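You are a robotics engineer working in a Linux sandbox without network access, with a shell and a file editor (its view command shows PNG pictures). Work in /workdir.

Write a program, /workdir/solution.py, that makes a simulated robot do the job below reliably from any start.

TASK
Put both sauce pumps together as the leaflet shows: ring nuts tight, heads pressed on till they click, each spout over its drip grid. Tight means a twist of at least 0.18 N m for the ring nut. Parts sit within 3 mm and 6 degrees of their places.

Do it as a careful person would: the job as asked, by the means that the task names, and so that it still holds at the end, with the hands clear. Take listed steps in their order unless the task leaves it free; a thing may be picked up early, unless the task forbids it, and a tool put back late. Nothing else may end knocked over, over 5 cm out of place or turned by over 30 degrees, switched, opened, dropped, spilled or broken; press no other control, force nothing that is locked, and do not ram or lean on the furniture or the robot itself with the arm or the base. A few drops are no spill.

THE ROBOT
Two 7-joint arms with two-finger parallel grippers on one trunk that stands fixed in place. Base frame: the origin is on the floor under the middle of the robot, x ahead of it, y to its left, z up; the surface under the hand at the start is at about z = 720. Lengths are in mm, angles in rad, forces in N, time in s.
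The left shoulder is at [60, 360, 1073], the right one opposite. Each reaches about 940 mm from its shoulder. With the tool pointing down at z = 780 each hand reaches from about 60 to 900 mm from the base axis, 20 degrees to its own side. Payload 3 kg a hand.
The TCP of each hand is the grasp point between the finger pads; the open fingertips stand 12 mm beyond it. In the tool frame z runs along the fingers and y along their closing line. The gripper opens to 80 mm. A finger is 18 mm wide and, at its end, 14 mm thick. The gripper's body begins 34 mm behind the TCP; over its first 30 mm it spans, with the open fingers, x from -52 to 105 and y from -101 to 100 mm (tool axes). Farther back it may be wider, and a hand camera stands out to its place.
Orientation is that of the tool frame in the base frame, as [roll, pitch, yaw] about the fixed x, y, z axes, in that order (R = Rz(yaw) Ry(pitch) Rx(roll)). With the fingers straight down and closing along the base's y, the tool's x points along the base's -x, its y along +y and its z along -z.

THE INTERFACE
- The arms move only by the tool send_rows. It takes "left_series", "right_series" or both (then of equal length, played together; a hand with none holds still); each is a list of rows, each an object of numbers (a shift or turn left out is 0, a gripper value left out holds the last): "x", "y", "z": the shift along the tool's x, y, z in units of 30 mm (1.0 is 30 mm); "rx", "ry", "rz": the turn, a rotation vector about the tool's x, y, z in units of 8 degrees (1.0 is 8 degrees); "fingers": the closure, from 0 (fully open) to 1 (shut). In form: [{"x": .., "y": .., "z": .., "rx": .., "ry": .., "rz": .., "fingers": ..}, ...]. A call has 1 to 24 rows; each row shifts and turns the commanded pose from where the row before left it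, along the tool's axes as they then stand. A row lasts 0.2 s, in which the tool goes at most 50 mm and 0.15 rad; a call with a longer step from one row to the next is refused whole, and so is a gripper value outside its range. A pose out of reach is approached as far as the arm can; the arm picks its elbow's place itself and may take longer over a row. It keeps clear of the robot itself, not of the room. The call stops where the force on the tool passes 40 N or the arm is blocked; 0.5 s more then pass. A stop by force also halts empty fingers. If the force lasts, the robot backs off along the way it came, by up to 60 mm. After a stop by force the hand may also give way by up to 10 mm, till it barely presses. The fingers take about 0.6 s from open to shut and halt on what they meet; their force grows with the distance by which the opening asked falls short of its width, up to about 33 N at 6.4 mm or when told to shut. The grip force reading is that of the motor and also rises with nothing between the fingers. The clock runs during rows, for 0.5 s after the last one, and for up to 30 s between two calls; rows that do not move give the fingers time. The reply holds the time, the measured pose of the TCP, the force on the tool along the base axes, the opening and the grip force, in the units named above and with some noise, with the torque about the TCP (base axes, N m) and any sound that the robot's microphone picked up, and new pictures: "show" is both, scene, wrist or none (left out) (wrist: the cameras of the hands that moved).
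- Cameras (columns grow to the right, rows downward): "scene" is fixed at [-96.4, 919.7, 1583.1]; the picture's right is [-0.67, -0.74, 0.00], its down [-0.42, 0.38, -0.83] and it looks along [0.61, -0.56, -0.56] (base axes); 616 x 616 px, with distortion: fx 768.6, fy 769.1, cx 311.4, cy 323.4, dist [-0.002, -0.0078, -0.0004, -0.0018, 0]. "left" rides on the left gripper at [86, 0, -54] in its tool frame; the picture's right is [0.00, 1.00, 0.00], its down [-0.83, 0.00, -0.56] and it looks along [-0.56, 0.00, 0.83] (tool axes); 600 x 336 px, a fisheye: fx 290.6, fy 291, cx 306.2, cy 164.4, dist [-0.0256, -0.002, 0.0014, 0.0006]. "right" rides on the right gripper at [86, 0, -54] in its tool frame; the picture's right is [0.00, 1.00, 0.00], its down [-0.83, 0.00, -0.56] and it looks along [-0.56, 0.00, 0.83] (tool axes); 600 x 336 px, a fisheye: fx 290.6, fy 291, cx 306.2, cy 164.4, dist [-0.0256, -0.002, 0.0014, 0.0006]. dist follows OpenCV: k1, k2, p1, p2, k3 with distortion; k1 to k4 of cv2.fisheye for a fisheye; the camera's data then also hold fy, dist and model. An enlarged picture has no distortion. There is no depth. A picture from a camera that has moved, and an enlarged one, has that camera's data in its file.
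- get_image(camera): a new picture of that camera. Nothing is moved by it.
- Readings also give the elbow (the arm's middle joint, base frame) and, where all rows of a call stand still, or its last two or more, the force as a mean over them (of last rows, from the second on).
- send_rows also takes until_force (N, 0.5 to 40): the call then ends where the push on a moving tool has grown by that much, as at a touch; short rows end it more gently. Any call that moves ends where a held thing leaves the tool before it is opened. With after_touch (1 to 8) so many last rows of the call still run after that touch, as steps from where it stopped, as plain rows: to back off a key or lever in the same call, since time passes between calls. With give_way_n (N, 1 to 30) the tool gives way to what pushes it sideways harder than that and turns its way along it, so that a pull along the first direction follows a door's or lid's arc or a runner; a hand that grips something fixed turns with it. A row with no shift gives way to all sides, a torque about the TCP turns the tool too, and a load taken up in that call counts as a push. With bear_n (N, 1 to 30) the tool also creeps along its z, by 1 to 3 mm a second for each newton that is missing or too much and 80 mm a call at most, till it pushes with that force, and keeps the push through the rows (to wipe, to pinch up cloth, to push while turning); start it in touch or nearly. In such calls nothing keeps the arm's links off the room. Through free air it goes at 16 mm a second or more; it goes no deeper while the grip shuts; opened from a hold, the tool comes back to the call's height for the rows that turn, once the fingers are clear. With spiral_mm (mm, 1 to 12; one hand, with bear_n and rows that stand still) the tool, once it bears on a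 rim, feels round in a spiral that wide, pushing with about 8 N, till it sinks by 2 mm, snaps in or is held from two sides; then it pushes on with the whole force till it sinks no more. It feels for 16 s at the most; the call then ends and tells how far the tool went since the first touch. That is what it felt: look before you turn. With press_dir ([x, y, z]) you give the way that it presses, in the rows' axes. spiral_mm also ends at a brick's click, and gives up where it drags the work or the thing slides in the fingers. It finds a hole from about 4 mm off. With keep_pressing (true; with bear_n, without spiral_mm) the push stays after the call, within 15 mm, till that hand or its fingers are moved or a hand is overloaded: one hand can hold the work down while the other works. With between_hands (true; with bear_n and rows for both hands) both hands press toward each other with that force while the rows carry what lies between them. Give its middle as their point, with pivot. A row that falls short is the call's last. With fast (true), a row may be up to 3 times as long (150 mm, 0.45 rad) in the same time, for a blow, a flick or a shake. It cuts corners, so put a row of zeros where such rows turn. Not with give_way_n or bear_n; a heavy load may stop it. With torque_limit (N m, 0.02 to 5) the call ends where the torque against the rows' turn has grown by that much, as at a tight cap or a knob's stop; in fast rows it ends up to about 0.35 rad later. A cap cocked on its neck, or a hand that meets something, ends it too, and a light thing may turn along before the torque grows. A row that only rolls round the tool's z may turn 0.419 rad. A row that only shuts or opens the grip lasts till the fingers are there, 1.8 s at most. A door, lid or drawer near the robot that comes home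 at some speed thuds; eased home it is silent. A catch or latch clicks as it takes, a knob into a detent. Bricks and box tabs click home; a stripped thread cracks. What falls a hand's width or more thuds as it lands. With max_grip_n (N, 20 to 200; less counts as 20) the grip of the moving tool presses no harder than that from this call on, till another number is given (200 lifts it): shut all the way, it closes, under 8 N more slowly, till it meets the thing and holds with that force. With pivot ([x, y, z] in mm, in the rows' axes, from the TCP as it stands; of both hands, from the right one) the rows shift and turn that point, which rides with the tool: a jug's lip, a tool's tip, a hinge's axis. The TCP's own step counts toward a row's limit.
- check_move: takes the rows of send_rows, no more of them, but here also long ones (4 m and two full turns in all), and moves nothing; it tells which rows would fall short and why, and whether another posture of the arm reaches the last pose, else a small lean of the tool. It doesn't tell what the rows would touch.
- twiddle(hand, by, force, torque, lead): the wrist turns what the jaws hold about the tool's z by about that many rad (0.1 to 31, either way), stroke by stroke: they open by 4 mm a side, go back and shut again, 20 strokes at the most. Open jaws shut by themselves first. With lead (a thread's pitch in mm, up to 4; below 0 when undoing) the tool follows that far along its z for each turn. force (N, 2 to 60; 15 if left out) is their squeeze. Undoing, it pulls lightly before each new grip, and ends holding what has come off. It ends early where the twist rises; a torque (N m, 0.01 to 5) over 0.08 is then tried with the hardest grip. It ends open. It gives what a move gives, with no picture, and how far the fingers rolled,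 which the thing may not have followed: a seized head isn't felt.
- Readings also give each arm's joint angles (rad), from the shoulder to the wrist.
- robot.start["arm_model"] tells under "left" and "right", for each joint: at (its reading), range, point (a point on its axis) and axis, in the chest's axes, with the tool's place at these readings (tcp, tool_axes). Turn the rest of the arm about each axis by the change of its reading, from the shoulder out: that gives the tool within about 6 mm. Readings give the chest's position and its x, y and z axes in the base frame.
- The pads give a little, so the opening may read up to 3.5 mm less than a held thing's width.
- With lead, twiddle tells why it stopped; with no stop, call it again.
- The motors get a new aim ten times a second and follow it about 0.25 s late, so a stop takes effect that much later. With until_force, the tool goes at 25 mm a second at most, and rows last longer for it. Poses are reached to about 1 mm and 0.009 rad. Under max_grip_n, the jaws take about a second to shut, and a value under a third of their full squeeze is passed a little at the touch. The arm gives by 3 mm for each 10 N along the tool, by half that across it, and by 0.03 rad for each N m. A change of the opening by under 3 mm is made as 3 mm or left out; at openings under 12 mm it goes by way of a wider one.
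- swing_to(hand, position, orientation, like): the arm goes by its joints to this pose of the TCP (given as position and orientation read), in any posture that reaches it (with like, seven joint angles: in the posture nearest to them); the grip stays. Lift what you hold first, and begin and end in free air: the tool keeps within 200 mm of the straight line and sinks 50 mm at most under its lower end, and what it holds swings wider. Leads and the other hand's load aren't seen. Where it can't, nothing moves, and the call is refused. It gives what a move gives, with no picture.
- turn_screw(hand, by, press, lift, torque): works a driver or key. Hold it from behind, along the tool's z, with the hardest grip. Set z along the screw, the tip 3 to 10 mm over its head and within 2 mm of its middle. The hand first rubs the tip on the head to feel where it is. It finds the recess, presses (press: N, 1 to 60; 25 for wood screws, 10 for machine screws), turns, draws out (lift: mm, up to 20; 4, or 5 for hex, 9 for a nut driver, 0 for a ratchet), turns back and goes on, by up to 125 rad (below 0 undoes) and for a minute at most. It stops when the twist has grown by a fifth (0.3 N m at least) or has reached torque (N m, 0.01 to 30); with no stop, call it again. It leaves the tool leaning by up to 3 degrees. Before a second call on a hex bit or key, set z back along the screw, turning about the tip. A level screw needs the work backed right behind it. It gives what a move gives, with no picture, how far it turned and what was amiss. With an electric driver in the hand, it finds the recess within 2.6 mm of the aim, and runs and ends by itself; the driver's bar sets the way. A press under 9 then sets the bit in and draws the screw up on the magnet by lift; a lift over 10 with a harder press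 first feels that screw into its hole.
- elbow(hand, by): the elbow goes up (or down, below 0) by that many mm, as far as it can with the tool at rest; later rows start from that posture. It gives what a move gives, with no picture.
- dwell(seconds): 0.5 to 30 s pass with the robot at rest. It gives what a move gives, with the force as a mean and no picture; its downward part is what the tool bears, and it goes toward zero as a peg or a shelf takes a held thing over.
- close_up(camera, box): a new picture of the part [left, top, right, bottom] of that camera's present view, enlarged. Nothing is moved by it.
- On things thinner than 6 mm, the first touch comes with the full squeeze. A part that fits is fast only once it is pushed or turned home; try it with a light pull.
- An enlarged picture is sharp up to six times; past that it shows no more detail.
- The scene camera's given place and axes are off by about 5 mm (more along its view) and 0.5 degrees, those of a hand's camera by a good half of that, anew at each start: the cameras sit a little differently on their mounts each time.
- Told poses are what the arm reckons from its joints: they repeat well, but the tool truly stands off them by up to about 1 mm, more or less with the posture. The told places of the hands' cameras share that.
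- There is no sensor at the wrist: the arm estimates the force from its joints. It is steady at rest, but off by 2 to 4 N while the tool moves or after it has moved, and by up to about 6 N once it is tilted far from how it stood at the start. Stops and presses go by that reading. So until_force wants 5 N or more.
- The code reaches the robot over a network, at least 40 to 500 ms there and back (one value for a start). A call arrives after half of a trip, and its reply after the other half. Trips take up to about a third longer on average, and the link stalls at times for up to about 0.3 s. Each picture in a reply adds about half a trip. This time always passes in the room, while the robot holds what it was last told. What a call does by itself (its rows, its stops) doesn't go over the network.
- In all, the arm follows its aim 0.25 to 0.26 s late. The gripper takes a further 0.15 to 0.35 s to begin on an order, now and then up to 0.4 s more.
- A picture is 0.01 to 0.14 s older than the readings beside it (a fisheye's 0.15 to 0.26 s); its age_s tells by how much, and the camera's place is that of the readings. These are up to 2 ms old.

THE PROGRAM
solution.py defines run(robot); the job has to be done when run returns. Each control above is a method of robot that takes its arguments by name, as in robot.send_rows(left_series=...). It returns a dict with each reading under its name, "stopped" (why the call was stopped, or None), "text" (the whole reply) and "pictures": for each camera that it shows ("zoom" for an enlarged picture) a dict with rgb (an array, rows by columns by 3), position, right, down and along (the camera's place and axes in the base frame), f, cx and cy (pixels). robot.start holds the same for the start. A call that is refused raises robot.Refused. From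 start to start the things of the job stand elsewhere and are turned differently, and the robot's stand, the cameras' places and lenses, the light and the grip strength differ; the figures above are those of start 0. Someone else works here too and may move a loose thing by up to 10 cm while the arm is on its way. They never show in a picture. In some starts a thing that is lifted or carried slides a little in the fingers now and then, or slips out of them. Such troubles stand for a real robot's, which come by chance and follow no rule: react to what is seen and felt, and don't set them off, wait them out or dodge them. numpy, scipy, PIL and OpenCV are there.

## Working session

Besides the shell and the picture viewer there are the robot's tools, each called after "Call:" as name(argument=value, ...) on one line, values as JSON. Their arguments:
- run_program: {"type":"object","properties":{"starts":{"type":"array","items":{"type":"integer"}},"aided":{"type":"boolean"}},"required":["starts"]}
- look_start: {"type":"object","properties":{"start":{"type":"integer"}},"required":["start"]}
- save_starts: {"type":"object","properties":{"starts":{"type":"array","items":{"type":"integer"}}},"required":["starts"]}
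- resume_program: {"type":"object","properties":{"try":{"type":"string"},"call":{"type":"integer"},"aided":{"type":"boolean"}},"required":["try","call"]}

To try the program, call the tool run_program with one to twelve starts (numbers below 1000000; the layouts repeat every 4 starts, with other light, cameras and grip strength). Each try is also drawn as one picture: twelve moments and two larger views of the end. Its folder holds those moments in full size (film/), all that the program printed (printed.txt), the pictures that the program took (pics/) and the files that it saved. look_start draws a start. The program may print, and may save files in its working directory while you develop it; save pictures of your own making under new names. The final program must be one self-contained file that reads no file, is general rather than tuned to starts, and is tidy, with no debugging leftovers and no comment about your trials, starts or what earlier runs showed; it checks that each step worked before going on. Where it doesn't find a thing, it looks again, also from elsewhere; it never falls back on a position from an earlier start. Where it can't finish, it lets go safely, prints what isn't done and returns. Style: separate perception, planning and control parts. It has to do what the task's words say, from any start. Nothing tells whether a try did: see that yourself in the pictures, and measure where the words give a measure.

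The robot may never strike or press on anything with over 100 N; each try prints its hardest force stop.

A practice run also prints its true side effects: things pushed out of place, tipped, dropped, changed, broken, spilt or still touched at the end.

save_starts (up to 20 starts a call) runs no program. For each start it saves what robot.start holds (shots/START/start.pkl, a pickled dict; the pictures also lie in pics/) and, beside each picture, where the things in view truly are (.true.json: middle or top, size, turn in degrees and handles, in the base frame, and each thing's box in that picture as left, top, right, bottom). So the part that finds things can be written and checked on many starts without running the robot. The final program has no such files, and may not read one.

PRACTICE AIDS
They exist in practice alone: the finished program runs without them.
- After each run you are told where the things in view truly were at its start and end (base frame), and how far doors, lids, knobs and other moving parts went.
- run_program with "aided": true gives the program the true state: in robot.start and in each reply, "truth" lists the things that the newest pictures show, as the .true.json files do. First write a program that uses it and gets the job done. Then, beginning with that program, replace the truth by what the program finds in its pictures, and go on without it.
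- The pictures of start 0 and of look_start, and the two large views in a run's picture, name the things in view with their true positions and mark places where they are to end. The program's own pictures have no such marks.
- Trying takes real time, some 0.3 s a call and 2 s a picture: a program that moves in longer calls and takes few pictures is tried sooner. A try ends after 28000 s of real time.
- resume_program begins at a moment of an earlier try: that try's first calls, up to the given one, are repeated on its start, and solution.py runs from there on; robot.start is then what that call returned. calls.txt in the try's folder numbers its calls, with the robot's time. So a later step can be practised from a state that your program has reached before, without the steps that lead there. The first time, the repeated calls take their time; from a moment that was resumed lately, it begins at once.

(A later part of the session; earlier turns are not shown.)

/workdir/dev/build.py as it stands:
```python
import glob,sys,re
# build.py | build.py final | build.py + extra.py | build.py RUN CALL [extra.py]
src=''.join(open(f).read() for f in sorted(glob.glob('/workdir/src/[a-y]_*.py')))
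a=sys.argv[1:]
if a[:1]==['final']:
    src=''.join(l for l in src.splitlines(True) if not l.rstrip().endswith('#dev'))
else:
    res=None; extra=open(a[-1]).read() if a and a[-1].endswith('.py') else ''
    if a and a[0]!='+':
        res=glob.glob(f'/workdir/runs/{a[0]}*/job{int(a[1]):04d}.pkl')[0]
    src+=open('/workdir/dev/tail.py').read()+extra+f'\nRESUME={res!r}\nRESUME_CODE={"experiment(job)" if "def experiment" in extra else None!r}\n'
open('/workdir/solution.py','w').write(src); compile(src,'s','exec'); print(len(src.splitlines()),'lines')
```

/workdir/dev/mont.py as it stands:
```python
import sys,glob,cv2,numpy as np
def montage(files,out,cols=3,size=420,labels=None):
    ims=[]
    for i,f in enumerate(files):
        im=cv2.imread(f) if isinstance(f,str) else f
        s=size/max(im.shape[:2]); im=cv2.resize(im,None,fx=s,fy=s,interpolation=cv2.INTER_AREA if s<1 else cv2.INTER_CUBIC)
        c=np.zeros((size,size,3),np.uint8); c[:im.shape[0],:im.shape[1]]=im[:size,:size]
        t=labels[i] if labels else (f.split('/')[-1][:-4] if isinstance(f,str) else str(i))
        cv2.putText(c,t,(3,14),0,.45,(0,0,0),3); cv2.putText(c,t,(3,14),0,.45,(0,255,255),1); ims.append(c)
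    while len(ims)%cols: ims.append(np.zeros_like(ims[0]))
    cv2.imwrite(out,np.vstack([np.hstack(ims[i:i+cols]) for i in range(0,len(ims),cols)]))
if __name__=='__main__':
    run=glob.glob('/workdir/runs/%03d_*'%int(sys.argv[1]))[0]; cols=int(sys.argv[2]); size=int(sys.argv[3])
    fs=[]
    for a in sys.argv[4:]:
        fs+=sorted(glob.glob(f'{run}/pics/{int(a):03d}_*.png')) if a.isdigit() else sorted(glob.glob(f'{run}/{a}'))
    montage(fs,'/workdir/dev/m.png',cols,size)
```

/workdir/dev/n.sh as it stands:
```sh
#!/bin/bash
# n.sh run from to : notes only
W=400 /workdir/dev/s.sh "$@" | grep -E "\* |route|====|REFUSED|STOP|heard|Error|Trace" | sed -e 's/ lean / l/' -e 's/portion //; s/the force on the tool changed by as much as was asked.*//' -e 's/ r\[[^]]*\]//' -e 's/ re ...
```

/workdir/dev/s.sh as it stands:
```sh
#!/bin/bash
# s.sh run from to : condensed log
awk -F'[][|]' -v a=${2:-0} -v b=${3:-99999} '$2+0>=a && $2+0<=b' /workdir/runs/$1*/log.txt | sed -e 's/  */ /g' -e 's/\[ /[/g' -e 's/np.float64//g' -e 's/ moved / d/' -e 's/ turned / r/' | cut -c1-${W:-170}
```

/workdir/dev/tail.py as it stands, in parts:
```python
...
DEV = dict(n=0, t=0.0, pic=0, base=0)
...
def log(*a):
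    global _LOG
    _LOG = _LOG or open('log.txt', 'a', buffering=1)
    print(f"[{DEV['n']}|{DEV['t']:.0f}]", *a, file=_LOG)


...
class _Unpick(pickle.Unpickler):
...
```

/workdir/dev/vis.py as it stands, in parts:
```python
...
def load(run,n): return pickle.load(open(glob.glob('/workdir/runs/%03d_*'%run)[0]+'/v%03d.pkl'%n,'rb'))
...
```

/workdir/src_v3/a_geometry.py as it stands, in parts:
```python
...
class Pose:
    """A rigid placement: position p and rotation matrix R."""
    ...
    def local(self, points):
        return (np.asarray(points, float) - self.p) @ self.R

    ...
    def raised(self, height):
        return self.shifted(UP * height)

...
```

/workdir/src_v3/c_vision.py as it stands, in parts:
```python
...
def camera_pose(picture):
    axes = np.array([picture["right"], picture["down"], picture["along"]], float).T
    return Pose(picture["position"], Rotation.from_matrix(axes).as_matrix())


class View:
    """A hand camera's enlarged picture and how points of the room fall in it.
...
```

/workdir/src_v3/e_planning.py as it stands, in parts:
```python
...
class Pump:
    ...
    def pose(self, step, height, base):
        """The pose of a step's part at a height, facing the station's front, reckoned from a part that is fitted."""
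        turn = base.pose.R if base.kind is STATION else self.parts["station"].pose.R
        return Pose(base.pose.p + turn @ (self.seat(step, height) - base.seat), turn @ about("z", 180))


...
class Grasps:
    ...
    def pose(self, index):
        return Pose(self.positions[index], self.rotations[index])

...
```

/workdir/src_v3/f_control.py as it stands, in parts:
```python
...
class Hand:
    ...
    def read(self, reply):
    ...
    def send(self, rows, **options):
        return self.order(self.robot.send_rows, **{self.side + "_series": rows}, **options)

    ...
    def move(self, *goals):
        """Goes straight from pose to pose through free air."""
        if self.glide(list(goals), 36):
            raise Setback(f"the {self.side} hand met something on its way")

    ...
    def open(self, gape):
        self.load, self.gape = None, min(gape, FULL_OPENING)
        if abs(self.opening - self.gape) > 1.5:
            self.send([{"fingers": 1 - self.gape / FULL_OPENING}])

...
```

```bash
cd /workdir; cat dev/x6.py | head -30; cat > dev/x7.py <<'E'

def experiment(job):
    robot = DEV['robot']; hand = job.bench.hands[0]
    hand.read(robot.start); hand.aim = hand.pose
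    hand.send([{"fingers": 1 - (39 - 4.5) / 80}, {}])
    hand.move(hand.pose.raised(30))
    for i in range(6):
        r = robot.get_image(camera='right'); log(r.get('time'), r.get('right_grip_width'))
    hand.send([{}]); 
    hand.move(hand.pose.raised(20))
    r = robot.dwell(seconds=10)
    r = robot.get_image(camera='right')
E
python3 dev/build.py 023_start35 135 dev/x7.py
```

```text
def experiment(job):
    h=job.bench.hands[1]; nut=h.load; st=job.scene.station.pose; h.load=None; DEV['n']=505
    h.send([{}]); h.aim=h.pose; side=1; P=job.pumps[side]; pl=P['plunger']
    pl.pose=Pose(P['barrel'].pose.p+57*UP); nut.pose=Pose(P['barrel'].pose.p+70.5*UP); nut.fitted=True; P['nut']=nut
    def rep(t): log('@',t,'part',st.local(part.pose.p),'F',h.force,'M',h.moment,'w',h.opening,'heard' in h.report)
    transfer,over=job.bring(COLLAR,side,pl,Pose((0,0,40)),38,[pl]); part=h.load
    log('stem top',st.local(pl.pose.apply([0,0,78])))
    for z in (32,5,-4):
        t=h.feel(over(z),1.0 if z!=5 else 3); rep(f'feel {z} {t}')
        if t: break
    job.review(*job.finish(transfer,side,'collar'),132.5)
    checkpoint(job)
    transfer,over=job.bring(HEADS['red'],side,pl,Pose((0,0,60),pl.pose.R.T@st.R@about('z',180)),18,[pl]); h=transfer.hand; part=h.load
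    log('stem top',st.local(pl.pose.apply([0,0,78])),'hold',h.hold.p)
    t=h.feel(over(-8),1.0); rep(f'feel {t}')
    h.photograph(outline_of(part))
    checkpoint(job)
    for f in (8,14,20,26,30):
        h.press(f,5); rep(f'press {f}')
        if 'heard' in h.report: break
    h.photograph(outline_of(part))
    job.review(*job.finish(transfer,side,'head'),153)
2316 lines
```

Call:
resume_program(try="023_start35", call=147)

```text
start 35: the program ran to its end; ended at 218 s after 2 calls; force stops 0; side effects: none; picture: runs/024_start35/film.png
truly, at the start (base frame, mm): sauce station middle [816.0, 198.0, 769.0], turned -96.0 degrees; drip grid middle [641.0, 326.0, 730.0], turned -64.0 degrees; pump lid middle [881.0, 426.0, 738.0], turned -99.0 degrees; pump barrel middle [886.0, 535.0, 769.0], turned -103.0 degrees; valve ball middle [632.0, 204.0, 738.0], turned -110.0 degrees; spring middle [796.0, -148.0, 748.0], turned -65.0 degrees; plunger middle [734.0, 559.0, 762.0], turned -104.0 degrees; portion collar middle [740.0, -3.0, 729.0], turned -105.0 degrees; drip grid middle [611.0, 75.0, 730.0], turned -83.0 degrees; pump lid middle [871.0, -20.0, 738.0], turned -102.0 degrees; pump barrel middle [858.0, -142.0, 769.0], turned -61.0 degrees; valve ball middle [617.0, 163.0, 738.0], turned -110.0 degrees; spring middle [751.0, -177.0, 748.0], turned -85.0 degrees; plunger middle [802.0, 573.0, 762.0], turned -89.0 degrees; portion collar middle [673.0, 108.0, 729.0], turned -89.0 degrees; ring nut middle [764.0, 422.0, 736.0], turned -58.0 degrees
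truly, at the end (base frame, mm): sauce station middle [816.0, 198.0, 769.0], turned -96.0 degrees; drip grid middle [753.0, 147.0, 738.0], turned -97.0 degrees; pump lid middle [851.0, 253.0, 823.0], turned 174.0 degrees; pump barrel middle [886.0, 535.0, 769.0], turned -103.0 degrees; valve ball middle [632.0, 204.0, 738.0], turned -110.0 degrees; spring middle [796.0, -148.0, 748.0], turned -65.0 degrees; plunger middle [734.0, 559.0, 762.0], turned -104.0 degrees; portion collar middle [740.0, -3.0, 729.0], turned -105.0 degrees; drip grid middle [764.0, 262.0, 738.0], turned -97.0 degrees; pump lid middle [871.0, -20.0, 738.0], turned -102.0 degrees; pump barrel middle [860.0, -142.0, 769.0], turned -57.0 degrees; valve ball middle [617.0, 163.0, 738.0], turned -110.0 degrees; spring middle [751.0, -177.0, 748.0], turned -85.0 degrees; plunger middle [802.0, 573.0, 762.0], turned -89.0 degrees; portion collar middle [673.0, 108.0, 729.0], turned -89.0 degrees; ring nut middle [764.0, 422.0, 736.0], turned -58.0 degrees
Traceback (most recent call last):
  File "solution.py", line 2295, in run
    exec(RESUME_CODE or 'job.work()', globals(), dict(job=job))
    ~~~~^^^^^^^^^^^^^^^^^^^^^^^^^^^^^^^^^^^^^^^^^^^^^^^^^^^^^^^
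  File "<string>", line 1, in <module>
  File "solution.py", line 2307, in experiment
    hand.move(hand.pose.raised(30))
    ~~~~~~~~~^^^^^^^^^^^^^^^^^^^^^^
  File "solution.py", line 1623, in move
    raise Setback(f"the {self.side} hand met something on its way")
<run_path>.Setback: the right hand met something on its way
```

```bash
cd /workdir; cat runs/024_start35/log.txt | cut -c1-600 | head -5
```

```text
[136|216] send_ r 2  [ 856.9 -142.3  818.6] F [1.4 2.6 1.6] M [-0.33  0.18  0.01] w 37.8   
[137|218] send_ r 1  [ 857.2 -141.6  848.3] F [-0.8  1.8  1.2] M [-0.15 -0.06  0.04] w 34.9 STOP:stopped in row 1 (right hand): the held thing left the tool; the commanded pose is now the measured one  
[137|218] Traceback (most recent call last):
  File "solution.py", line 2295, in run
    exec(RESUME_CODE or 'job.work()', globals(), dict(job=job))
```

```bash
cd /workdir; grep -n "DROP\|STOP" runs/023_start3[23]/log.txt | grep -v until_force | sed -e 's/  */ /g' -e 's/runs.023_//' | cut -c1-260; W=140 dev/n.sh 023_start32 395 470 | grep -v "sighting spring 0.3[0-4]" | head -50
```

```text
start32/log.txt:41:[65|108] send_ l 1 {'bear_n': 8, 'press_dir': [0.42593946506599956, -0.001440955375123584, 0.9047505157483451], 'spiral_mm': 3} [697.9 236.7 752. ] F [-2.2 1.3 0.4] M [ 0.08 -0.13 -0.04] w 48.9 STOP:stopped in row 1 (left hand): it sank and 
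start32/log.txt:74:[100|158] send_ l 1 {'bear_n': 8, 'press_dir': [0.4277481153074581, 0.0003681995852713154, 0.9038979003626368], 'spiral_mm': 3} [704.3 122.8 752. ] F [-3.1 -1.1 0.4] M [ 0.1 -0.36 -0.07] w 48.9 STOP:stopped in row 1 (left hand): it sank and 
start32/log.txt:226:[258|401] * DROP barrel [908. 446. 759.] lean 28
start32/log.txt:408:[446|671] * DROP spring [720. -33. 771.] lean 28
start33/log.txt:41:[61|88] send_ l 1 {'bear_n': 8, 'press_dir': [0.4304578803009088, -0.0005349354197177001, 0.9026105068804291], 'spiral_mm': 3} [725.5 269.5 752. ] F [ 2.2 -2.1 -0.1] M [0.01 0.15 0.18] w 49.1 STOP:stopped in row 1 (left hand): the force on t
start33/log.txt:85:[95|124] send_ l 1 {'bear_n': 8, 'press_dir': [0.42231706055261925, 0.0014436573351851098, 0.9064470289099598], 'spiral_mm': 3} [719.2 155.4 752.2] F [ 2.9 -2.4 0. ] M [0.13 0.3 0.16] w 49.1 STOP:stopped in row 1 (left hand): the force on th
start33/log.txt:159:[152|197] * DROP lid [617. 70. 764.] lean 0
[396|597] * datum barrel 0.90 at [799. 125.4 760. ] d[-0.2 -1.2 0.8] l0.2 o0396_4
[396|597] * blueness 1.34
[396|597] ==== checkpoint 8 call 396
[396|597] route spring left cost 1.4 tilt 15 yaw -30->-7 to [794. 242. 822.]
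[402|607] * confirm spring 0.67 at [713.5 -129.9 723.1] d[0.8 -0.6 0. ] l0.0 o0402_5
[406|611] * confirm spring 0.89 at [712.9 -129. 723.1] d[-0.6 0.9 0. ] l0.0 o0406_6
[410|618] * carry 25 [46. 46. 46. 30. 30. 43. 115. 173. 198.]
[414|625] * in hand spring 0.57 at [792.4 242.9 921. ] d[-0.3 0.1 0.1] l0.3 o0414_7
[414|625] * guide barrel 0.88 at [793.5 241.8 760.4] d[-0.4 -0.2 1.4] l0.4 o0414_8 exposure 0.75
[417|629] * in hand spring 0.61 at [792.9 241.6 889.2] d[0. -0. 0.2] l0.9 o0417_9
[417|629] * guide barrel 0.88 at [793.2 242. 760.5] d[-0.3 0.1 1.5] l0.7 o0417_0 exposure 0.74
[421|634] * in hand spring 0.60 at [793.2 241.9 859.4] d[-0.3 0. 0.3] l0.5 o0421_1
[421|634] * guide barrel 0.68 at [793.2 241.9 759.7] d[-0.1 -0.1 0.7] l1.2 o0421_2 exposure 0.57
[425|643] * lowered spring False short -0.1 [-3.6 -1.5 -0.3]
[431|650] * datum barrel 0.93 at [793.3 242.1 760.3] d[0.1 0.3 1.3] l2.1 o0431_3
[431|650] * coil 0.79
[431|650] ==== checkpoint 9 call 431
[431|650] route spring left cost 1.9 tilt 25 yaw -40->-27 to [799. 127. 822.]
[436|656] * confirm spring 0.74 at [777. -69. 723.1] d[0.5 -0.4 0. ] l0.0 o0436_4
[440|660] * confirm spring 0.84 at [778.7 -69.6 723.1] d[1.7 -0.6 0. ] l0.0 o0440_5
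[444|667] * carry 18 [46. 46. 46. 48. 123. 198.]
[446|671] * DROP spring [720. -33. 771.] l28
[447|672] * SETBACK dropped on purpose
[456|685] * sighting spring 0.35 at [729.2 75.7 742.8] d[0. 0. 0.] l90.0 o0456_6
[456|685] route spring left cost 8.2 tilt 50 yaw 177->23 to [799. 127. 822.]
[461|696] * confirm spring 0.51 at [729.6 75. 742.8] d[0.4 -0.7 0. ] l90.0 o0461_8
[464|699] * confirm spring 0.21 at [735.4 76.3 732.4] d[5.8 1.3 -10.4] l91.2 o0464_9
[464|699] * SETBACK the spring is not where it was
```

```bash
cd /workdir; W=140 dev/n.sh 023_start33 135 260 | head -40; cat dev/m.py
```

```text
[135|170] * datum station 0.90 at [790.1 208.7 722.9] d[0.7 0.6 -0.1] l0.0 o0135_9
[135|170] * review lid 0.89 at [822.8 264.3 808.2] d[-0. -0.3 0.2] l0.8 o0135_0
[135|170] * offset [-0.3 -0. 0.2] across 0.2 along -0.3 yaw -0.1 l0.8
[135|170] ==== checkpoint 3 call 135
[135|170] route lid right cost 5.9 tilt 30 yaw 49->15 to [600. 288. 723.]
[135|170] route lid left cost 1.2 tilt 10 yaw -151->-5 to [600. 288. 723.]
[140|180] * confirm lid 0.87 at [843.7 -30.6 723.1] d[-0.6 1.3 0. ] l0.0 o0140_1
[147|188] * confirm lid 0.88 at [843.6 -31.5 723.1] d[-0.1 -0.9 0. ] l0.0 o0147_2
[151|194] * carry 24 [54. 54. 46. 46. 41. 41. 41. 41.]
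[152|197] * DROP lid [617. 70. 764.] l0
[153|198] * SETBACK dropped on purpose
[207|270] * sighting lid 0.35 at [972.5 412.3 723.1] d[0. 0. 0.] l0.0 o0207_3
[207|270] * sighting lid 0.35 at [972.5 412.3 723.1] d[0. 0. 0.] l0.0 o0207_4
[207|270] * sighting lid 0.35 at [972.5 412.3 723.1] d[0. 0. 0.] l0.0 o0207_5
[207|270] * sighting lid 0.35 at [972.5 412.3 723.1] d[0. 0. 0.] l0.0 o0207_6
import sys,glob,cv2,numpy as np,os
# usage: m.py run size cols names...
run=glob.glob(f'/workdir/runs/{sys.argv[1]}*')[0]; size,cols=int(sys.argv[2]),int(sys.argv[3]); ims=[]
for n in sys.argv[4:]:
    if ':' in n: r,n=n.split(':'); run=glob.glob(f'/workdir/runs/{r}*')[0]
    f=sorted(glob.glob(f'{run}/{n}*.jpg')+glob.glob(f'{run}/{n}*.png'))[0]; im=cv2.imread(f); im=cv2.resize(im,(size,size*im.shape[0]//im.shape[1]),interpolation=cv2.INTER_AREA)
    c=np.zeros((size,size,3),np.uint8); c[:im.shape[0]]=im[:size]; cv2.putText(c,os.path.basename(f)[:-4],(4,14),0,.45,(0,255,255),1); ims.append(c)
while len(ims)%cols: ims.append(ims[0]*0)
cv2.imwrite('/workdir/dev/m.png',np.vstack([np.hstack(ims[i:i+cols]) for i in range(0,len(ims),cols)]))
```

```bash
cd /workdir; ls runs/023_start33 | grep -E "^p01[56]"; ls runs/023_start32 | grep -E "^p04[56]"; W=250 dev/s.sh 023_start33 55 66 | cut -c1-330;  W=250 dev/s.sh 023_start32 58 68 | cut -c1-330
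```

```text
p0161_zoom.jpg
p0166_zoom.jpg
p0452_zoom.jpg
p0456_zoom.jpg
p0461_zoom.jpg
p0464_zoom.jpg
p0469_zoom.jpg
[55|79] * in hand drip grid 0.62 at [734.4 270.4 746.4] d[-0. 0.1 -0.1] r[0.2 0.3 0.2] lean 0.3 o0055_7
[55|79] * guide station 0.87 at [787.9 207.7 724.4] d[-1.5 -0.6 1.3] r[-0. -0. 0.1] lean 0.0 o0055_8 exposure 0.25
[56|80] send_ l 1 [721.6 269.5 759.8] F [2.5 -0.8 -0.1] M [0.07 0.19 0.24] w 49.1 
[57|81] send_ l 1 [722.3 270.4 760.3] F [2.5 -1.5 0.1] M [0.09 0.16 0.25] w 49.1 
[58|82] send_ l 1 [722.2 270.1 760. ] F [1.9 -1.9 -0.4] M [0.14 0.08 0.26] w 49.1 
[59|84] send_ l 7 {'until_force': 7.0} [722.7 269.8 756.7] F [1.4 -1.4 5.1] M [0.08 0.13 0.28] w 49.1 
[60|86] send_ l 4 {'until_force': 7.0} [722.6 269.6 756.7] F [1.3 -1.7 0.5] M [0.05 0.1 0.24] w 49.1 STOP:stopped in row 4 (left hand): the force on the tool changed by as much as was asked; the commanded pose now lies on the row's line, as far along
[60|86] * lowered drip grid True short 3.6 [1.3 -1.7 0.5]
[61|88] send_ l 1 {'bear_n': 8, 'press_dir': [0.4304578803009088, -0.0005349354197177001, 0.9026105068804291], 'spiral_mm': 3} [725.5 269.5 752. ] F [2.2 -2.1 -0.1] M [0.01 0.15 0.18] w 49.1 STOP:stopped in row 1 (left hand): the force on the tool pa
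[61|88] * lowered drip grid False short -1.1 [2.2 -2.1 -0.1]
[62|89] send_ l 1 {'fingers': (0.25)} [725.4 269.7 752. ] F [2.6 -2.5 -0.6] M [0.05 0.15 0.21] w 60.1 stops so far: 1, the hardest at 40 N 
[63|90] send_ l 1 [724.4 270. 786.4] F [2. -1.4 -1.1] M [0.01 0.12 0.19] w 60.1 stops so far: 1, the hardest at 40 N 
[64|92] send_ l 4 [681.7 269.1 901. ] F [2.6 -1.6 -0.3] M [0.19 0.12 0.16] w 60.1 stops so far: 1, the hardest at 40 N 
[65|93] send_ l 1 [681.8 269. 901.3] F [2. -1.6 0.8] M [0.19 0.08 0.18] w 60.1 stops so far: 1, the hardest at 40 N 
[66|94] send_ l 1 [681.8 268.9 901.3] F [2. -1.6 0.8] M [0.18 0.09 0.17] w 60.1 stops so far: 1, the hardest at 40 N 
[59|94] * in hand drip grid 0.65 at [705.3 238.4 745.8] d[-0.1 -0. -0. ] r[-0.1 0.2 -0.1] lean 0.2 o0059_7
[59|94] * guide station 0.87 at [765.6 182.9 724.1] d[-1.1 -0.4 1. ] r[-0. -0. 0.] lean 0.0 o0059_8 exposure 0.24
[60|96] send_ l 1 [694.7 236.9 759.5] F [-2.4 0.4 0. ] M [0.05 -0.18 0.09] w 48.9 
[61|97] send_ l 1 [694.7 236.9 759.5] F [-2.3 0.3 -0.1] M [0.06 -0.18 0.1 ] w 48.9 
[62|98] send_ l 1 [693.9 236.2 759.8] F [-1.3 0.8 0.1] M [0.05 -0.04 0.04] w 48.9 
[63|100] send_ l 7 {'until_force': 7.0} [695.1 236.7 755.3] F [1.8 0.2 4.1] M [0.01 -0.14 0.06] w 48.9 
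[64|102] send_ l 3 {'until_force': 7.0} [695.2 236.7 755.2] F [2.8 1.3 5.7] M [0.14 -0.13 -0.06] w 48.9 
[64|102] * lowered drip grid False short 2.2 [2.8 1.3 5.7]
[65|108] send_ l 1 {'bear_n': 8, 'press_dir': [0.42593946506599956, -0.001440955375123584, 0.9047505157483451], 'spiral_mm': 3} [697.9 236.7 752. ] F [-2.2 1.3 0.4] M [0.08 -0.13 -0.04] w 48.9 STOP:stopped in row 1 (left hand): it sank and bears agai
[65|108] * lowered drip grid False short -1.0 [-2.2 1.3 0.4]
[66|109] send_ l 1 {'fingers': (0.25)} [697.9 236.7 752. ] F [-2. 0.9 0.9] M [0.07 -0.15 -0.01] w 60.0 
[67|110] send_ l 1 [697.8 237.1 786. ] F [-0.6 2.2 0.6] M [-0.12 -0.09 0.19] w 60.0 
[68|112] send_ l 4 [653.4 237.5 900.9] F [-2.9 -0.1 -0.3] M [0.22 -0.29 0.04] w 60.0 
```

```bash
cd /workdir; W=200 dev/s.sh 023_start33 44 56 | grep "\* "; python3 dev/m.py 023_start33 500 3 o0055_8 o0055_7 p0161 p0166 023_start32:p0456 p0461
```

```text
[44|68] * carry 15 [36. 41. 41. 37. 112.]
[48|74] * in hand drip grid 0.63 at [736.4 270.2 809.3] d[1. 0.1 0.6] r[0. -0.1 -0. ] lean 0.4 o0048_3
[48|74] * guide station 0.94 at [789.7 208.3 723.6] d[-0.8 0. 0.5] r[0. 0. -0.2] lean 0.0 o0048_4 exposure 0.47
[52|77] * in hand drip grid 0.60 at [735.3 270.9 776.4] d[0.4 -0.1 -0.1] r[-0.2 0.1 -0.7] lean 0.1 o0052_5
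[52|77] * guide station 0.93 at [789.4 208.3 723.6] d[-0.3 -0. 0.5] r[-0. -0. 0.] lean 0.0 o0052_6 exposure 0.43
[55|79] * in hand drip grid 0.62 at [734.4 270.4 746.4] d[-0. 0.1 -0.1] r[0.2 0.3 0.2] lean 0.3 o0055_7
[55|79] * guide station 0.87 at [787.9 207.7 724.4] d[-1.5 -0.6 1.3] r[-0. -0. 0.1] lean 0.0 o0055_8 exposure 0.25
```

View /workdir/dev/m.png

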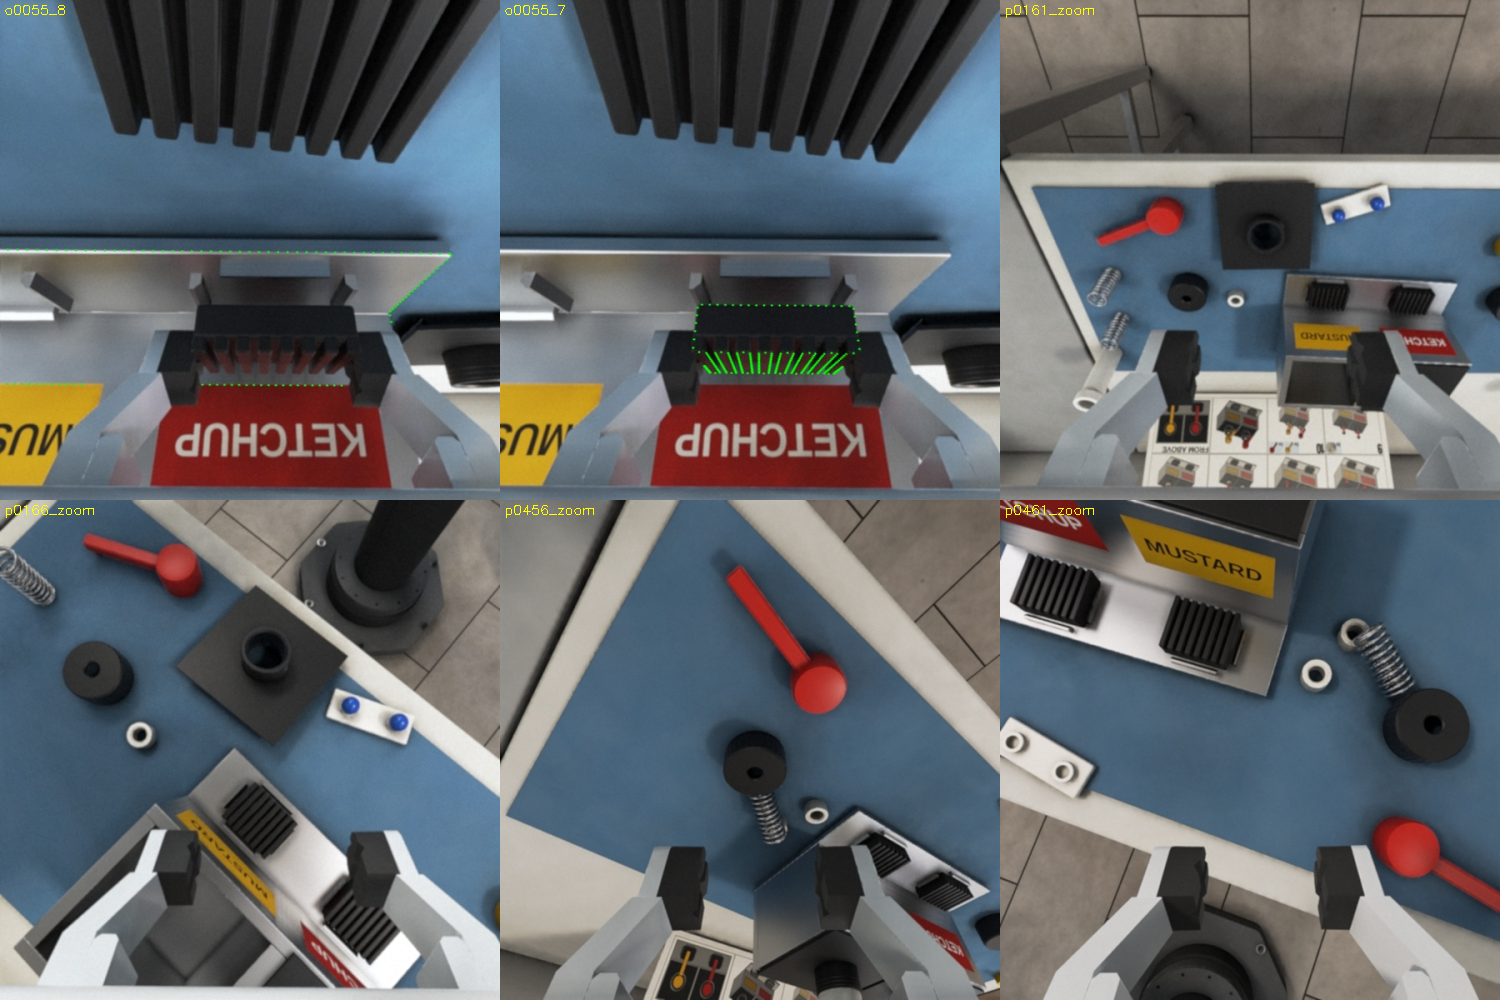

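```bash
cd /workdir; W=120 dev/n.sh 023_start34 | grep -E "DROP|SETBACK|sighting|route|lowered|STOP" | grep -v "sighting.* 0.3[0-9] " | grep -v "STOP.*until\|torque_limit" | cut -c1-110 | head -90; grep -h "^\[.*send_ .* \[[^]]*\]$" runs/023_start34/log.txt | sed -e 's/.*\[//' -e 's/\]//' | awk '{printf "%s ", $3}' | head -c 600
```

```text
[34|53] route drip grid left cost 4.4 tilt 30 yaw 1->-14 to [778. 258. 734.]
[61|116] * lowered drip grid False short -0.1 [1.4 2.3 1. ]
[67|123] route drip grid left cost 6.3 tilt 25 yaw -1->-14 to [749. 146. 734.]
[92|162] * lowered drip grid False short 1.4 [4.9 1. 7.5]
[98|170] route lid left cost 4.0 tilt 20 yaw -24->-34 to [862. 237. 808.]
[129|228] send_ l 15 {'until_force': 7.0} [862.9 236.3 834.8] F [-0.7 1.6 0.4] M [-0.12 -0.38 0.09] w 41.2 STO
[129|228] * lowered lid True short 1.0 [-0.7 1.6 0.4]
[135|236] route barrel right cost 2.1 tilt 30 yaw 10->30 to [652. 52. 723.]
[135|236] route lid right cost 9.2 tilt -45 yaw -154->-15 to [592. -180. 723.]
[135|236] route lid left cost 1.4 tilt 15 yaw -84->-35 to [592. -180. 723.]
[153|275] * DROP barrel [815. -84. 753.] l0
[154|276] * SETBACK dropped on purpose
[162|290] * sighting barrel 0.86 at [802.4 -91.1 739.3] d[0. 0. 0.] l87.5 o0162_3
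[162|290] * sighting barrel 0.86 at [802.4 -91.1 739.3] d[0. 0. 0.] l87.5 o0162_4
[162|290] * sighting barrel 0.83 at [803.3 -93.6 739.3] d[0. 0. 0.] l87.5 o0162_5
[162|290] * sighting barrel 0.46 at [718.8 -128.6 739.3] d[0. 0. 0.] l87.5 o0162_6
[162|290] * sighting barrel 0.42 at [719.6 -130.6 739.3] d[0. 0. 0.] l87.5 o0162_7
[162|290] route lid right cost 10.1 tilt -40 yaw -164->-25 to [592. -180. 723.]
[162|290] route lid left cost 1.4 tilt 15 yaw -84->-35 to [592. -180. 723.]
[185|341] send_ r 11 {'until_force': 7.0} [598.2 -182.8 748.8] F [-0.2 0.8 0.4] M [0.06 -0.14 0.21] w 41.2 STO
[190|347] route lid left cost 1.4 tilt 15 yaw -35->-4 to [834. 124. 808.]
[222|402] send_ l 16 {'until_force': 7.0} [833.7 123.9 835.1] F [1. 0.5 1.7] M [-0.23 0.03 -0.16] w 41.0 STOP:
[222|402] * lowered lid True short 0.8 [1. 0.5 1.7]
[228|410] route barrel left cost 2.1 tilt 20 yaw 10->-14 to [862. 236. 759.]
[257|463] send_ l 10 {'until_force': 7.0} [863.7 236. 855. ] F [1.1 1. 1.3] M [-0.16 0.25 -0.08] w 37.5 STOP:s
[257|463] * lowered barrel True short 1.0 [1.1 1. 1.3]
[262|469] route barrel left cost 5.0 tilt 40 yaw -157->-60 to [604. -172. 723.]
[262|469] route barrel left cost 1.2 tilt 15 yaw -157->-40 to [604. -172. 723.]
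[276|499] * DROP barrel [668. 11. 756.] l29
[277|500] * SETBACK dropped on purpose
[287|516] * sighting barrel 0.85 at [679.4 -9.6 739.3] d[0. 0. 0.] l87.5 o0287_4
[287|516] * sighting barrel 0.52 at [656.7 -98.6 739.3] d[0. 0. 0.] l87.5 o0287_5
[287|516] route red head left cost 1.0 tilt 5 yaw -50->25 to [596. 56. 723.]
[287|516] route barrel right cost 4.5 tilt 45 yaw -104->80 to [656. 32. 723.]
[287|516] route barrel left cost 1.2 tilt 15 yaw -104->-30 to [656. 32. 723.]
[306|577] send_ l 10 {'until_force': 7.0} [595.2 55.2 741.6] F [-2.1 -0.4 -1.3] M [0.01 -0.25 -0.04] w 36.5 ST
[311|583] route barrel right cost 4.6 tilt 45 yaw -104->-20 to [640. -8. 723.]
[311|583] route barrel left cost 1.2 tilt 15 yaw -104->-30 to [640. -8. 723.]
[332|628] send_ r 11 {'until_force': 7.0} [641.1 -7.5 821.6] F [1.5 -0.9 2.6] M [0.29 0.33 0.05] w 38.0 STOP:s
[337|633] route barrel left cost 1.2 tilt 15 yaw -30->-14 to [833. 124. 759.]
[367|690] send_ l 10 {'until_force': 7.0} [834.3 124.3 854.8] F [0.4 2.9 -0.5] M [-0.35 -0.07 -0.06] w 37.5 ST
[367|690] * lowered barrel True short 1.0 [0.4 2.9 -0.5]
[372|697] route ball left cost 1.4 tilt 15 yaw -40->-14 to [863. 236. 851.]
[385|720] * DROP ball [715. 314. 771.] l0
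[386|721] * SETBACK dropped on purpose
[397|738] * sighting ball 0.66 at [714.9 313.2 723.3] d[0. 0. 0.] l0.0 o0397_6
[397|738] * sighting ball 0.44 at [715.1 310.8 730.3] d[0. 0. 0.] l0.0 o0397_7
[397|738] route ball left cost 1.4 tilt 15 yaw -20->-14 to [863. 236. 851.]
[426|782] * lowered ball False short -0.7 [1. 0.6 -0.7]
[434|794] route ball left cost 3.6 tilt -15 yaw -50->-154 to [833. 124. 851.]
[460|834] * lowered ball False short 0.2 [0.1 2.1 -0.9]
[465|840] route spring left cost 6.1 tilt 35 yaw -30->-14 to [864. 236. 822.]
[497|898] * lowered spring False short -0.1 [0.5 -0.2 -1.1]
[505|909] route spring right cost 0.6 tilt 5 yaw 10->30 to [636. -64. 723.]
[505|909] route spring left cost 1.2 tilt 15 yaw 180->-40 to [636. -64. 723.]
[528|952] send_ r 10 {'until_force': 7.0} [636.2 -64.1 767.9] F [0.2 0.2 1.5] M [-0.06 -0.08 0.16] w 23.2 STOP
[533|958] route spring left cost 1.2 tilt 15 yaw -40->-14 to [834. 124. 822.]
[564|1013] * lowered spring False short -0.5 [-2. -0.8 -2.6]
[571|1023] route red plunger left cost 1.3 tilt 15 yaw -10->-4 to [863. 236. 819.]
[587|1051] * DROP red plunger [733. 277. 770.] l28
[588|1053] * SETBACK dropped on purpose
[599|1069] * sighting red plunger 0.76 at [720.6 278.2 736.9] d[0. 0. 0.] l95.7 o0599_0
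[599|1069] * sighting red plunger 0.76 at [720.6 278.2 736.9] d[0. 0. 0.] l95.7 o0599_1
[599|1069] * sighting red plunger 0.75 at [720.6 277.7 736.9] d[0. 0. 0.] l95.7 o0599_2
[599|1069] * sighting red plunger 0.41 at [633.2 289.2 736.9] d[0. 0. 0.] l95.7 o0599_3
[599|1069] route red plunger left cost 9.6 tilt -75 yaw -7->30 to [650. 3. 737.]
[599|1069] route red plunger left cost 10.5 tilt 60 yaw -150->-64 to [863. 236. 819.]
[619|1113] send_ l 11 {'until_force': 7.0} [591.3 -31. 742.6] F [-0.2 1.3 -0.5] M [-0.13 0.04 -0.11] w 10.0 ST
[623|1117] route red plunger left cost 10.5 tilt 60 yaw -149->-64 to [863. 236. 819.]
[654|1172] * lowered plunger False short 0.1 [1.4 -2.2 0.6]
[660|1180] route yellow plunger left cost 1.3 tilt 15 yaw 40->-14 to [834. 125. 819.]
[689|1230] * lowered plunger False short -0.2 [-1.5 0.5 -1.1]
[695|1237] route ring nut left cost 3.3 tilt 10 yaw -10->26 to [861. 238. 837.]
[726|1292] send_ l 11 {'until_force': 7.0} [859.8 236.9 864.2] F [0.8 -1.3 -1.1] M [0. 0.15 0.07] w 50.5 STOP:
[726|1292] * lowered ring nut True short 1.3 [0.8 -1.3 -1.1]
[788|1454] route ring nut left cost 4.6 tilt 10 yaw -20->16 to [833. 125. 837.]
[817|1505] send_ l 10 {'until_force': 7.0} [832.7 125.1 863.4] F [-0.3 1.2 0.8] M [-0.25 -0.09 -0.08] w 50.2 S
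[817|1505] * lowered ring nut True short -0.1 [-0.3 1.2 0.8]
[822|1521] send_ l 11 {'until_force': 7.0} [833. 124.9 860.3] F [0.1 -0.9 0.7] M [0.02 0.1 0.03] w 62.2 STOP:s
[881|1676] route collar left cost 1.7 tilt 15 yaw 10->-34 to [861. 237. 856.]
[894|1698] * DROP collar [695. 83. 764.] l0
[895|1700] * SETBACK dropped on purpose
[906|1717] * sighting collar 0.85 at [695.9 82.6 723.3] d[0. 0. 0.] l0.0 o0906_3
[906|1717] * sighting collar 0.44 at [775.7 94.7 829.4] d[0. 0. 0.] l90.0 o0906_4
[906|1717] * sighting collar 0.43 at [695. 69. 734.3] d[0. 0. 0.] l90.0 o0906_5
[906|1717] route collar left cost 2.7 tilt 20 yaw 30->-34 to [861. 237. 856.]
[935|1770] send_ l 11 {'until_force': 7.0} [861.8 236.7 872. ] F [1.4 -1.6 1.6] M [0.35 0.27 0.01] w 20.5 STOP
[935|1770] * lowered collar True short 1.0 [1.4 -1.6 1.6]
[941|1777] route collar left cost 5.9 tilt -30 yaw -170->-134 to [833. 126. 856.]
[956|1803] * DROP collar [752. 7. 759.] l37
0.3 0.3 0.2 -0.1 0.1 -0.2 -0.3 -0.1 -0.1 0.1 0.1 0.3 0.1 0.1 -0. -0. -0.7 0.1 0.3 0.2 -0.2 -0.2 -0.2 -0.2 -0.2 -0.2 -0.2 -0.2 -0.2 -0.2 -0.2 -0.2 -0.2 -0.2 -0.2 -0.2 -0.1 -0.1 -0.1 -0.1 -0.1 -0.2 -0.1 -0.1 -0.1 -0.1 0.4 -0. -0.5 -0.4 
```

```bash
cd /workdir; cat dev/env.py; ls runs/023_start32/pics | head -5; ls runs/023_start32/pics | wc -l;  W=120 dev/n.sh 023_start32 464 700 | grep -E "SETBACK|sighting|confirm" | cut -c1-100 | uniq | head -50
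```

```text
import glob,pickle,json,time,sys
for _f in sorted(glob.glob('/workdir/src/[a-y]_*.py')): exec(compile(open(_f).read(),_f,'exec'))
from mont import montage
np.set_printoptions(precision=2,suppress=True,linewidth=170)
def draw(view,bodies,others=(),scale=1,color=(0,255,0)):
    im=cv2.resize(view.rgb[...,::-1].copy(),None,fx=scale,fy=scale,interpolation=cv2.INTER_CUBIC)
    for b in bodies:
        P,T,w=view.edges(b,others,5/view.scale(b.middle))
        for u in view.project(P):
            u=(u+.5)*scale-.5; cv2.circle(im,(int(u[0]*16),int(u[1]*16)),10,color,-1,cv2.LINE_AA,4)
    return im
def truth(s): return json.load(open(glob.glob(f'/workdir/shots/{s}/pics/*scene*.true.json')[0]))['things']
def survey_views(s):
    mounts={'left':Pose(),'right':Pose()}; V=[]
    for n in (4,8,11,15,18,21,25,28,31):
        d=pickle.load(open(f'/workdir/runs/010_start{s}/v{n:03d}.pkl','rb')); h=d['cam']; st=d['state']
        tp=Pose(st[h+'_position'],Rotation.from_euler('xyz',st[h+'_orientation']).as_matrix())
        s0=pickle.load(open(f'/workdir/shots/{s}/start.pkl','rb')); lens=Pose(s0[h+'_position'],Rotation.from_euler('xyz',s0[h+'_orientation']).as_matrix()).local(s0['pictures'][h]['position'])
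        tp=tp.shifted(d['pic']['position']-tp.apply(lens)); V.append(View(d['pic'],tp,80,mounts[h]))
    return V,mounts

KINDS={k.name:k for k in [STATION]+[k for k,_ in INVENTORY]}

def layout(i):
    P,g=pickle.load(open(f'/workdir/dev/lay{i}.pkl','rb')); sc=Scene(); P=[Part(KINDS[n],Pose(p,R)) for n,p,R in P]; sc.station,sc.parts,sc.ground=P[0],P[1:],g; return sc

exec(open('/workdir/dev/tail.py').read().split('def checkpoint')[0].replace('isinstance(o, Spy)','False'))
def note(*a): pass
def case(run,name):
    d=_Unpick(open(glob.glob(f'/workdir/runs/{run}*/{name}*.pkl')[0],'rb')).load(); v=d['view']; pic=v['picture']; pic['rgb']=cv2.imread(v['file'])[...,::-1].copy()
    d['view']=View(pic,v['tool'],v['opening'],v['mount']); return d
def job_at(run,n): return _Unpick(open(glob.glob(f'/workdir/runs/{run}*/job{n:04d}.pkl')[0],'rb')).load()
def survey_of(run,k=0):
    raw=_Unpick(open(sorted(glob.glob(f'/workdir/runs/{run}*/survey*.pkl'))[k],'rb')).load(); mounts={}; V=[]
    for pic,tool,opening,mid in raw:
        pic=dict(pic); pic['rgb']=cv2.imread(pic['file'])[...,::-1].copy(); V.append(View(pic,tool,opening,mounts.setdefault(mid,Pose())))
    return V,list(mounts.values())
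def errors(scene,lay):
    out=[]
    for t in truth(lay):
        c=np.array(t['centre'])[:2]; P=[p for p in [scene.station]+scene.parts if p.kind.name.split()[-1]==t['name'].split()[-1] and 'head' not in p.kind.name]
        if P:
            e=min((p.pose.p[:2]-c for p in P),key=np.linalg.norm); out.append((t['name'],e))
    return out
000_left.json
000_left.png
000_right.json
000_right.png
000_scene.json
216
[464|699] * confirm spring 0.21 at [735.4 76.3 732.4] d[5.8 1.3 -10.4] l91.2 o0464_9
[464|699] * SETBACK the spring is not where it was
[472|710] * sighting spring 0.42 at [724.4 132.3 757.7] d[0. 0. 0.] l90.0 o0472_0
[472|710] * sighting spring 0.41 at [726.6 97.9 757.8] d[0. 0. 0.] l90.0 o0472_1
[472|710] * sighting spring 0.41 at [724.4 130.3 757.8] d[0. 0. 0.] l90.0 o0472_2
[472|710] * sighting spring 0.40 at [693.7 69.3 731.1] d[0. 0. 0.] l0.0 o0472_3
[472|710] * sighting spring 0.40 at [724.5 128. 757.8] d[0. 0. 0.] l90.0 o0472_4
[472|710] * sighting spring 0.36 at [752.2 -4.4 734.8] d[0. 0. 0.] l90.0 o0472_5
[472|710] * sighting spring 0.32 at [724.3 195.1 742.7] d[0. 0. 0.] l90.0 o0472_6
[478|721] * confirm spring 0.43 at [728.2 127.8 757.7] d[3.8 -4.5 0. ] l90.0 o0478_7
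[483|727] * confirm spring 0.27 at [730.2 125.3 757.7] d[2. -2.5 0. ] l90.0 o0483_8
[487|734] * SETBACK the right fingers shut to 0 mm on a part of 24 mm
[499|753] * sighting spring 0.38 at [724.2 131.4 757.7] d[0. 0. 0.] l90.0 o0499_9
[499|753] * sighting spring 0.38 at [720. 246.2 757.6] d[0. 0. 0.] l90.0 o0499_0
[499|753] * sighting spring 0.38 at [724.3 118. 757.8] d[0. 0. 0.] l90.0 o0499_1
[499|753] * sighting spring 0.37 at [725.2 137.3 757.7] d[0. 0. 0.] l90.0 o0499_2
[499|753] * sighting spring 0.33 at [723.7 83.1 731.1] d[0. 0. 0.] l0.0 o0499_3
[505|764] * confirm spring 0.42 at [728. 134. 757.7] d[3.8 2.6 0. ] l90.0 o0505_4
[509|769] * confirm spring 0.36 at [731. 134.4 757.7] d[3. 0.4 0. ] l90.0 o0509_5
[512|775] * SETBACK the right fingers shut to 0 mm on a part of 24 mm
[525|795] * sighting spring 0.39 at [722.9 124.8 757.7] d[0. 0. 0.] l90.0 o0525_6
[525|795] * sighting spring 0.38 at [726. 136.3 757.7] d[0. 0. 0.] l90.0 o0525_7
[525|795] * sighting spring 0.37 at [719.6 245. 757.6] d[0. 0. 0.] l90.0 o0525_8
[525|795] * sighting spring 0.35 at [721. 238.1 757.6] d[0. 0. 0.] l90.0 o0525_9
[525|795] * sighting spring 0.31 at [694.9 44.7 723.1] d[0. 0. 0.] l0.0 o0525_0
[530|804] * confirm spring 0.41 at [727.5 129.5 757.7] d[4.7 4.7 0. ] l90.0 o0530_1
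[534|809] * confirm spring 0.29 at [730.5 128.6 757.7] d[3. -0.9 0. ] l90.0 o0534_2
[536|814] * SETBACK the fingers met something beside the spring
[545|825] * sighting spring 0.48 at [719.8 244.1 757.6] d[0. 0. 0.] l90.0 o0545_3
[545|825] * sighting spring 0.47 at [720.8 231.5 757.6] d[0. 0. 0.] l90.0 o0545_4
[545|825] * sighting spring 0.47 at [727.6 109.2 757.8] d[0. 0. 0.] l90.0 o0545_5
[545|825] * sighting spring 0.47 at [725.3 124.2 757.7] d[0. 0. 0.] l90.0 o0545_6
[545|825] * sighting spring 0.46 at [725.5 126.5 757.7] d[0. 0. 0.] l90.0 o0545_7
[545|825] * sighting spring 0.46 at [728.2 107.8 757.8] d[0. 0. 0.] l90.0 o0545_8
[545|825] * sighting spring 0.34 at [692.4 97.8 746.1] d[0. 0. 0.] l0.0 o0545_9
[550|835] * confirm spring 0.42 at [722.6 238.6 757.6] d[2.9 -5.5 0. ] l90.0 o0550_0
[554|840] * confirm spring 0.27 at [723.6 243.4 757.6] d[0.9 4.8 0. ] l90.0 o0554_1
[558|847] * SETBACK the right fingers shut to 0 mm on a part of 24 mm
[569|864] * sighting spring 0.38 at [720.5 250.3 757.6] d[0. 0. 0.] l90.0 o0569_2
[569|864] * sighting spring 0.37 at [722.8 136.6 757.7] d[0. 0. 0.] l90.0 o0569_3
[569|864] * sighting spring 0.36 at [717.7 223.3 757.6] d[0. 0. 0.] l90.0 o0569_4
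[569|864] * sighting spring 0.35 at [720.4 119.2 757.8] d[0. 0. 0.] l90.0 o0569_5
[569|864] * sighting spring 0.31 at [834.9 172.3 829.9] d[0. 0. 0.] l90.0 o0569_6
[569|864] * sighting spring 0.31 at [692.1 112.4 746.1] d[0. 0. 0.] l0.0 o0569_7
[573|874] * confirm spring 0.35 at [717. 253.9 757.6] d[-3.5 3.6 0. ] l90.0 o0573_8
[577|878] * confirm spring 0.21 at [717.1 250. 757.6] d[0. -3.9 0. ] l90.0 o0577_9
[577|878] * SETBACK the spring is not where it was
[586|891] * sighting spring 0.46 at [723. 244.1 757.6] d[0. 0. 0.] l90.0 o0586_0
[586|891] * sighting spring 0.46 at [723. 244.1 757.6] d[0. 0. 0.] l90.0 o0586_1
[586|891] * sighting spring 0.45 at [727.2 141.8 757.7] d[0. 0. 0.] l90.0 o0586_2
```

```bash
cd /workdir/dev; cat >> env.py <<'E'
def full_views(run,calls,job):
    """views of whole-frame pictures rebuilt from the saved camera data"""
    d=glob.glob(f'/workdir/runs/{run}*')[0]; V=[]
    for n,side in calls:
        if os.path.exists(f'{d}/v{n:04d}.pkl'):
            v=_Unpick(open(f'{d}/v{n:04d}.pkl','rb')).load(); pic=v['picture']; pic['rgb']=cv2.imread(v['file'])[...,::-1].copy(); V.append(View(pic,v['tool'],v['opening'],v['mount'])); continue
        hand=job.bench.hands[side=='l']
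        pic=json.load(open(f'{d}/pics/{n:03d}_zoom.json')); pic['rgb']=cv2.imread(f'{d}/p{n:04d}_zoom.jpg')[...,::-1].copy()
        raw=[r for r in _Unpick(open(sorted(glob.glob(d+'/survey*.pkl'))[0],'rb')).load()][0 if side=='r' else -1]
        rel=raw[1].R.T@camera_pose(raw[0]).R; cam=camera_pose(pic); R=cam.R@rel.T
        told=raw[1].local(raw[0]['position'])
        V.append(View(pic,Pose(cam.p-R@told,R),60,hand.mount))
    return V
E
cd ..; ls runs/023_start32/pics | sed -n 100,124p | tr '\n' ' '; cat runs/023_start32/pics/*456*json | head -c 600; echo; ls runs/023_start32 | grep -E "^p0(4[5-9]|5[0-9])" | tr '\n' ' '; W=60 dev/s.sh 023_start32 447 590 | grep -E "swing|send" | awk '{print $1,$3}' | tr '\n' ' ' | head -c 1500; ls runs/023_start32/job* runs/023_start33/job* | tail -8
```

```text
304_zoom.png 309_zoom.json 309_zoom.png 312_zoom.json 312_zoom.png 322_zoom.json 322_zoom.png 330_zoom.json 330_zoom.png 335_zoom.json 335_zoom.png 338_zoom.json 338_zoom.png 347_zoom.json 347_zoom.png 351_zoom.json 351_zoom.png 355_zoom.json 355_zoom.png 365_zoom.json 365_zoom.png 369_zoom.json 369_zoom.png 374_zoom.json 374_zoom.png 
p0452_zoom.jpg p0456_zoom.jpg p0461_zoom.jpg p0464_zoom.jpg p0469_zoom.jpg p0472_zoom.jpg p0478_zoom.jpg p0483_zoom.jpg p0495_zoom.jpg p0499_zoom.jpg p0505_zoom.jpg p0509_zoom.jpg p0520_zoom.jpg p0525_zoom.jpg p0530_zoom.jpg p0534_zoom.jpg p0541_zoom.jpg p0545_zoom.jpg p0550_zoom.jpg p0554_zoom.jpg p0565_zoom.jpg p0569_zoom.jpg p0573_zoom.jpg p0577_zoom.jpg p0582_zoom.jpg p0586_zoom.jpg p0592_zoom.jpg p0596_zoom.jpg [447|672] l [448|674] l [449|675] l [450|678] l [453|683] l [454|684] l [457|689] l [458|694] l [459|695] l [462|698] l [465|702] l [466|704] l [470|709] l [473|715] l [474|718] r [475|719] r [479|723] r [480|725] r [484|729] r [485|732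] r [486|732] r [487|734] r [488|735] r [489|737] r [490|738] r [491|742] r [492|745] l [496|751] l [500|758] l [501|761] r [502|762] r [506|767] r [510|771] r [511|773] r [512|775] r [513|776] r [514|778] r [515|779] r [516|783] r [517|786] l [521|792] l [522|793] l [526|799] l [527|802] l [528|803] l [531|807] l [535|811] l [536|814] l [537|815] l [538|817] l [542|823] l [546|830] l [547|833] r [548|834] r [551|838] r [555|842] r [556|844] r [557|845] r [558|847] r [559|848] r [560|850] r [561|851] r [562|855] r [563|857] l [566|862] l [567|863] l [570|870] l [571|873] l [574|876] l [578|880] l [579|883] l [583|889] l [584|890] l [587|894] l [588|897] l [589|900] r [590|901] r runs/023_start32/job0325.pkl
runs/023_start32/job0360.pkl
runs/023_start32/job0396.pkl
runs/023_start32/job0431.pkl
runs/023_start33/job0032.pkl
runs/023_start33/job0067.pkl
runs/023_start33/job0101.pkl
runs/023_start33/job0135.pklcat: 'runs/023_start32/pics/*456*json': No such file or directory
```

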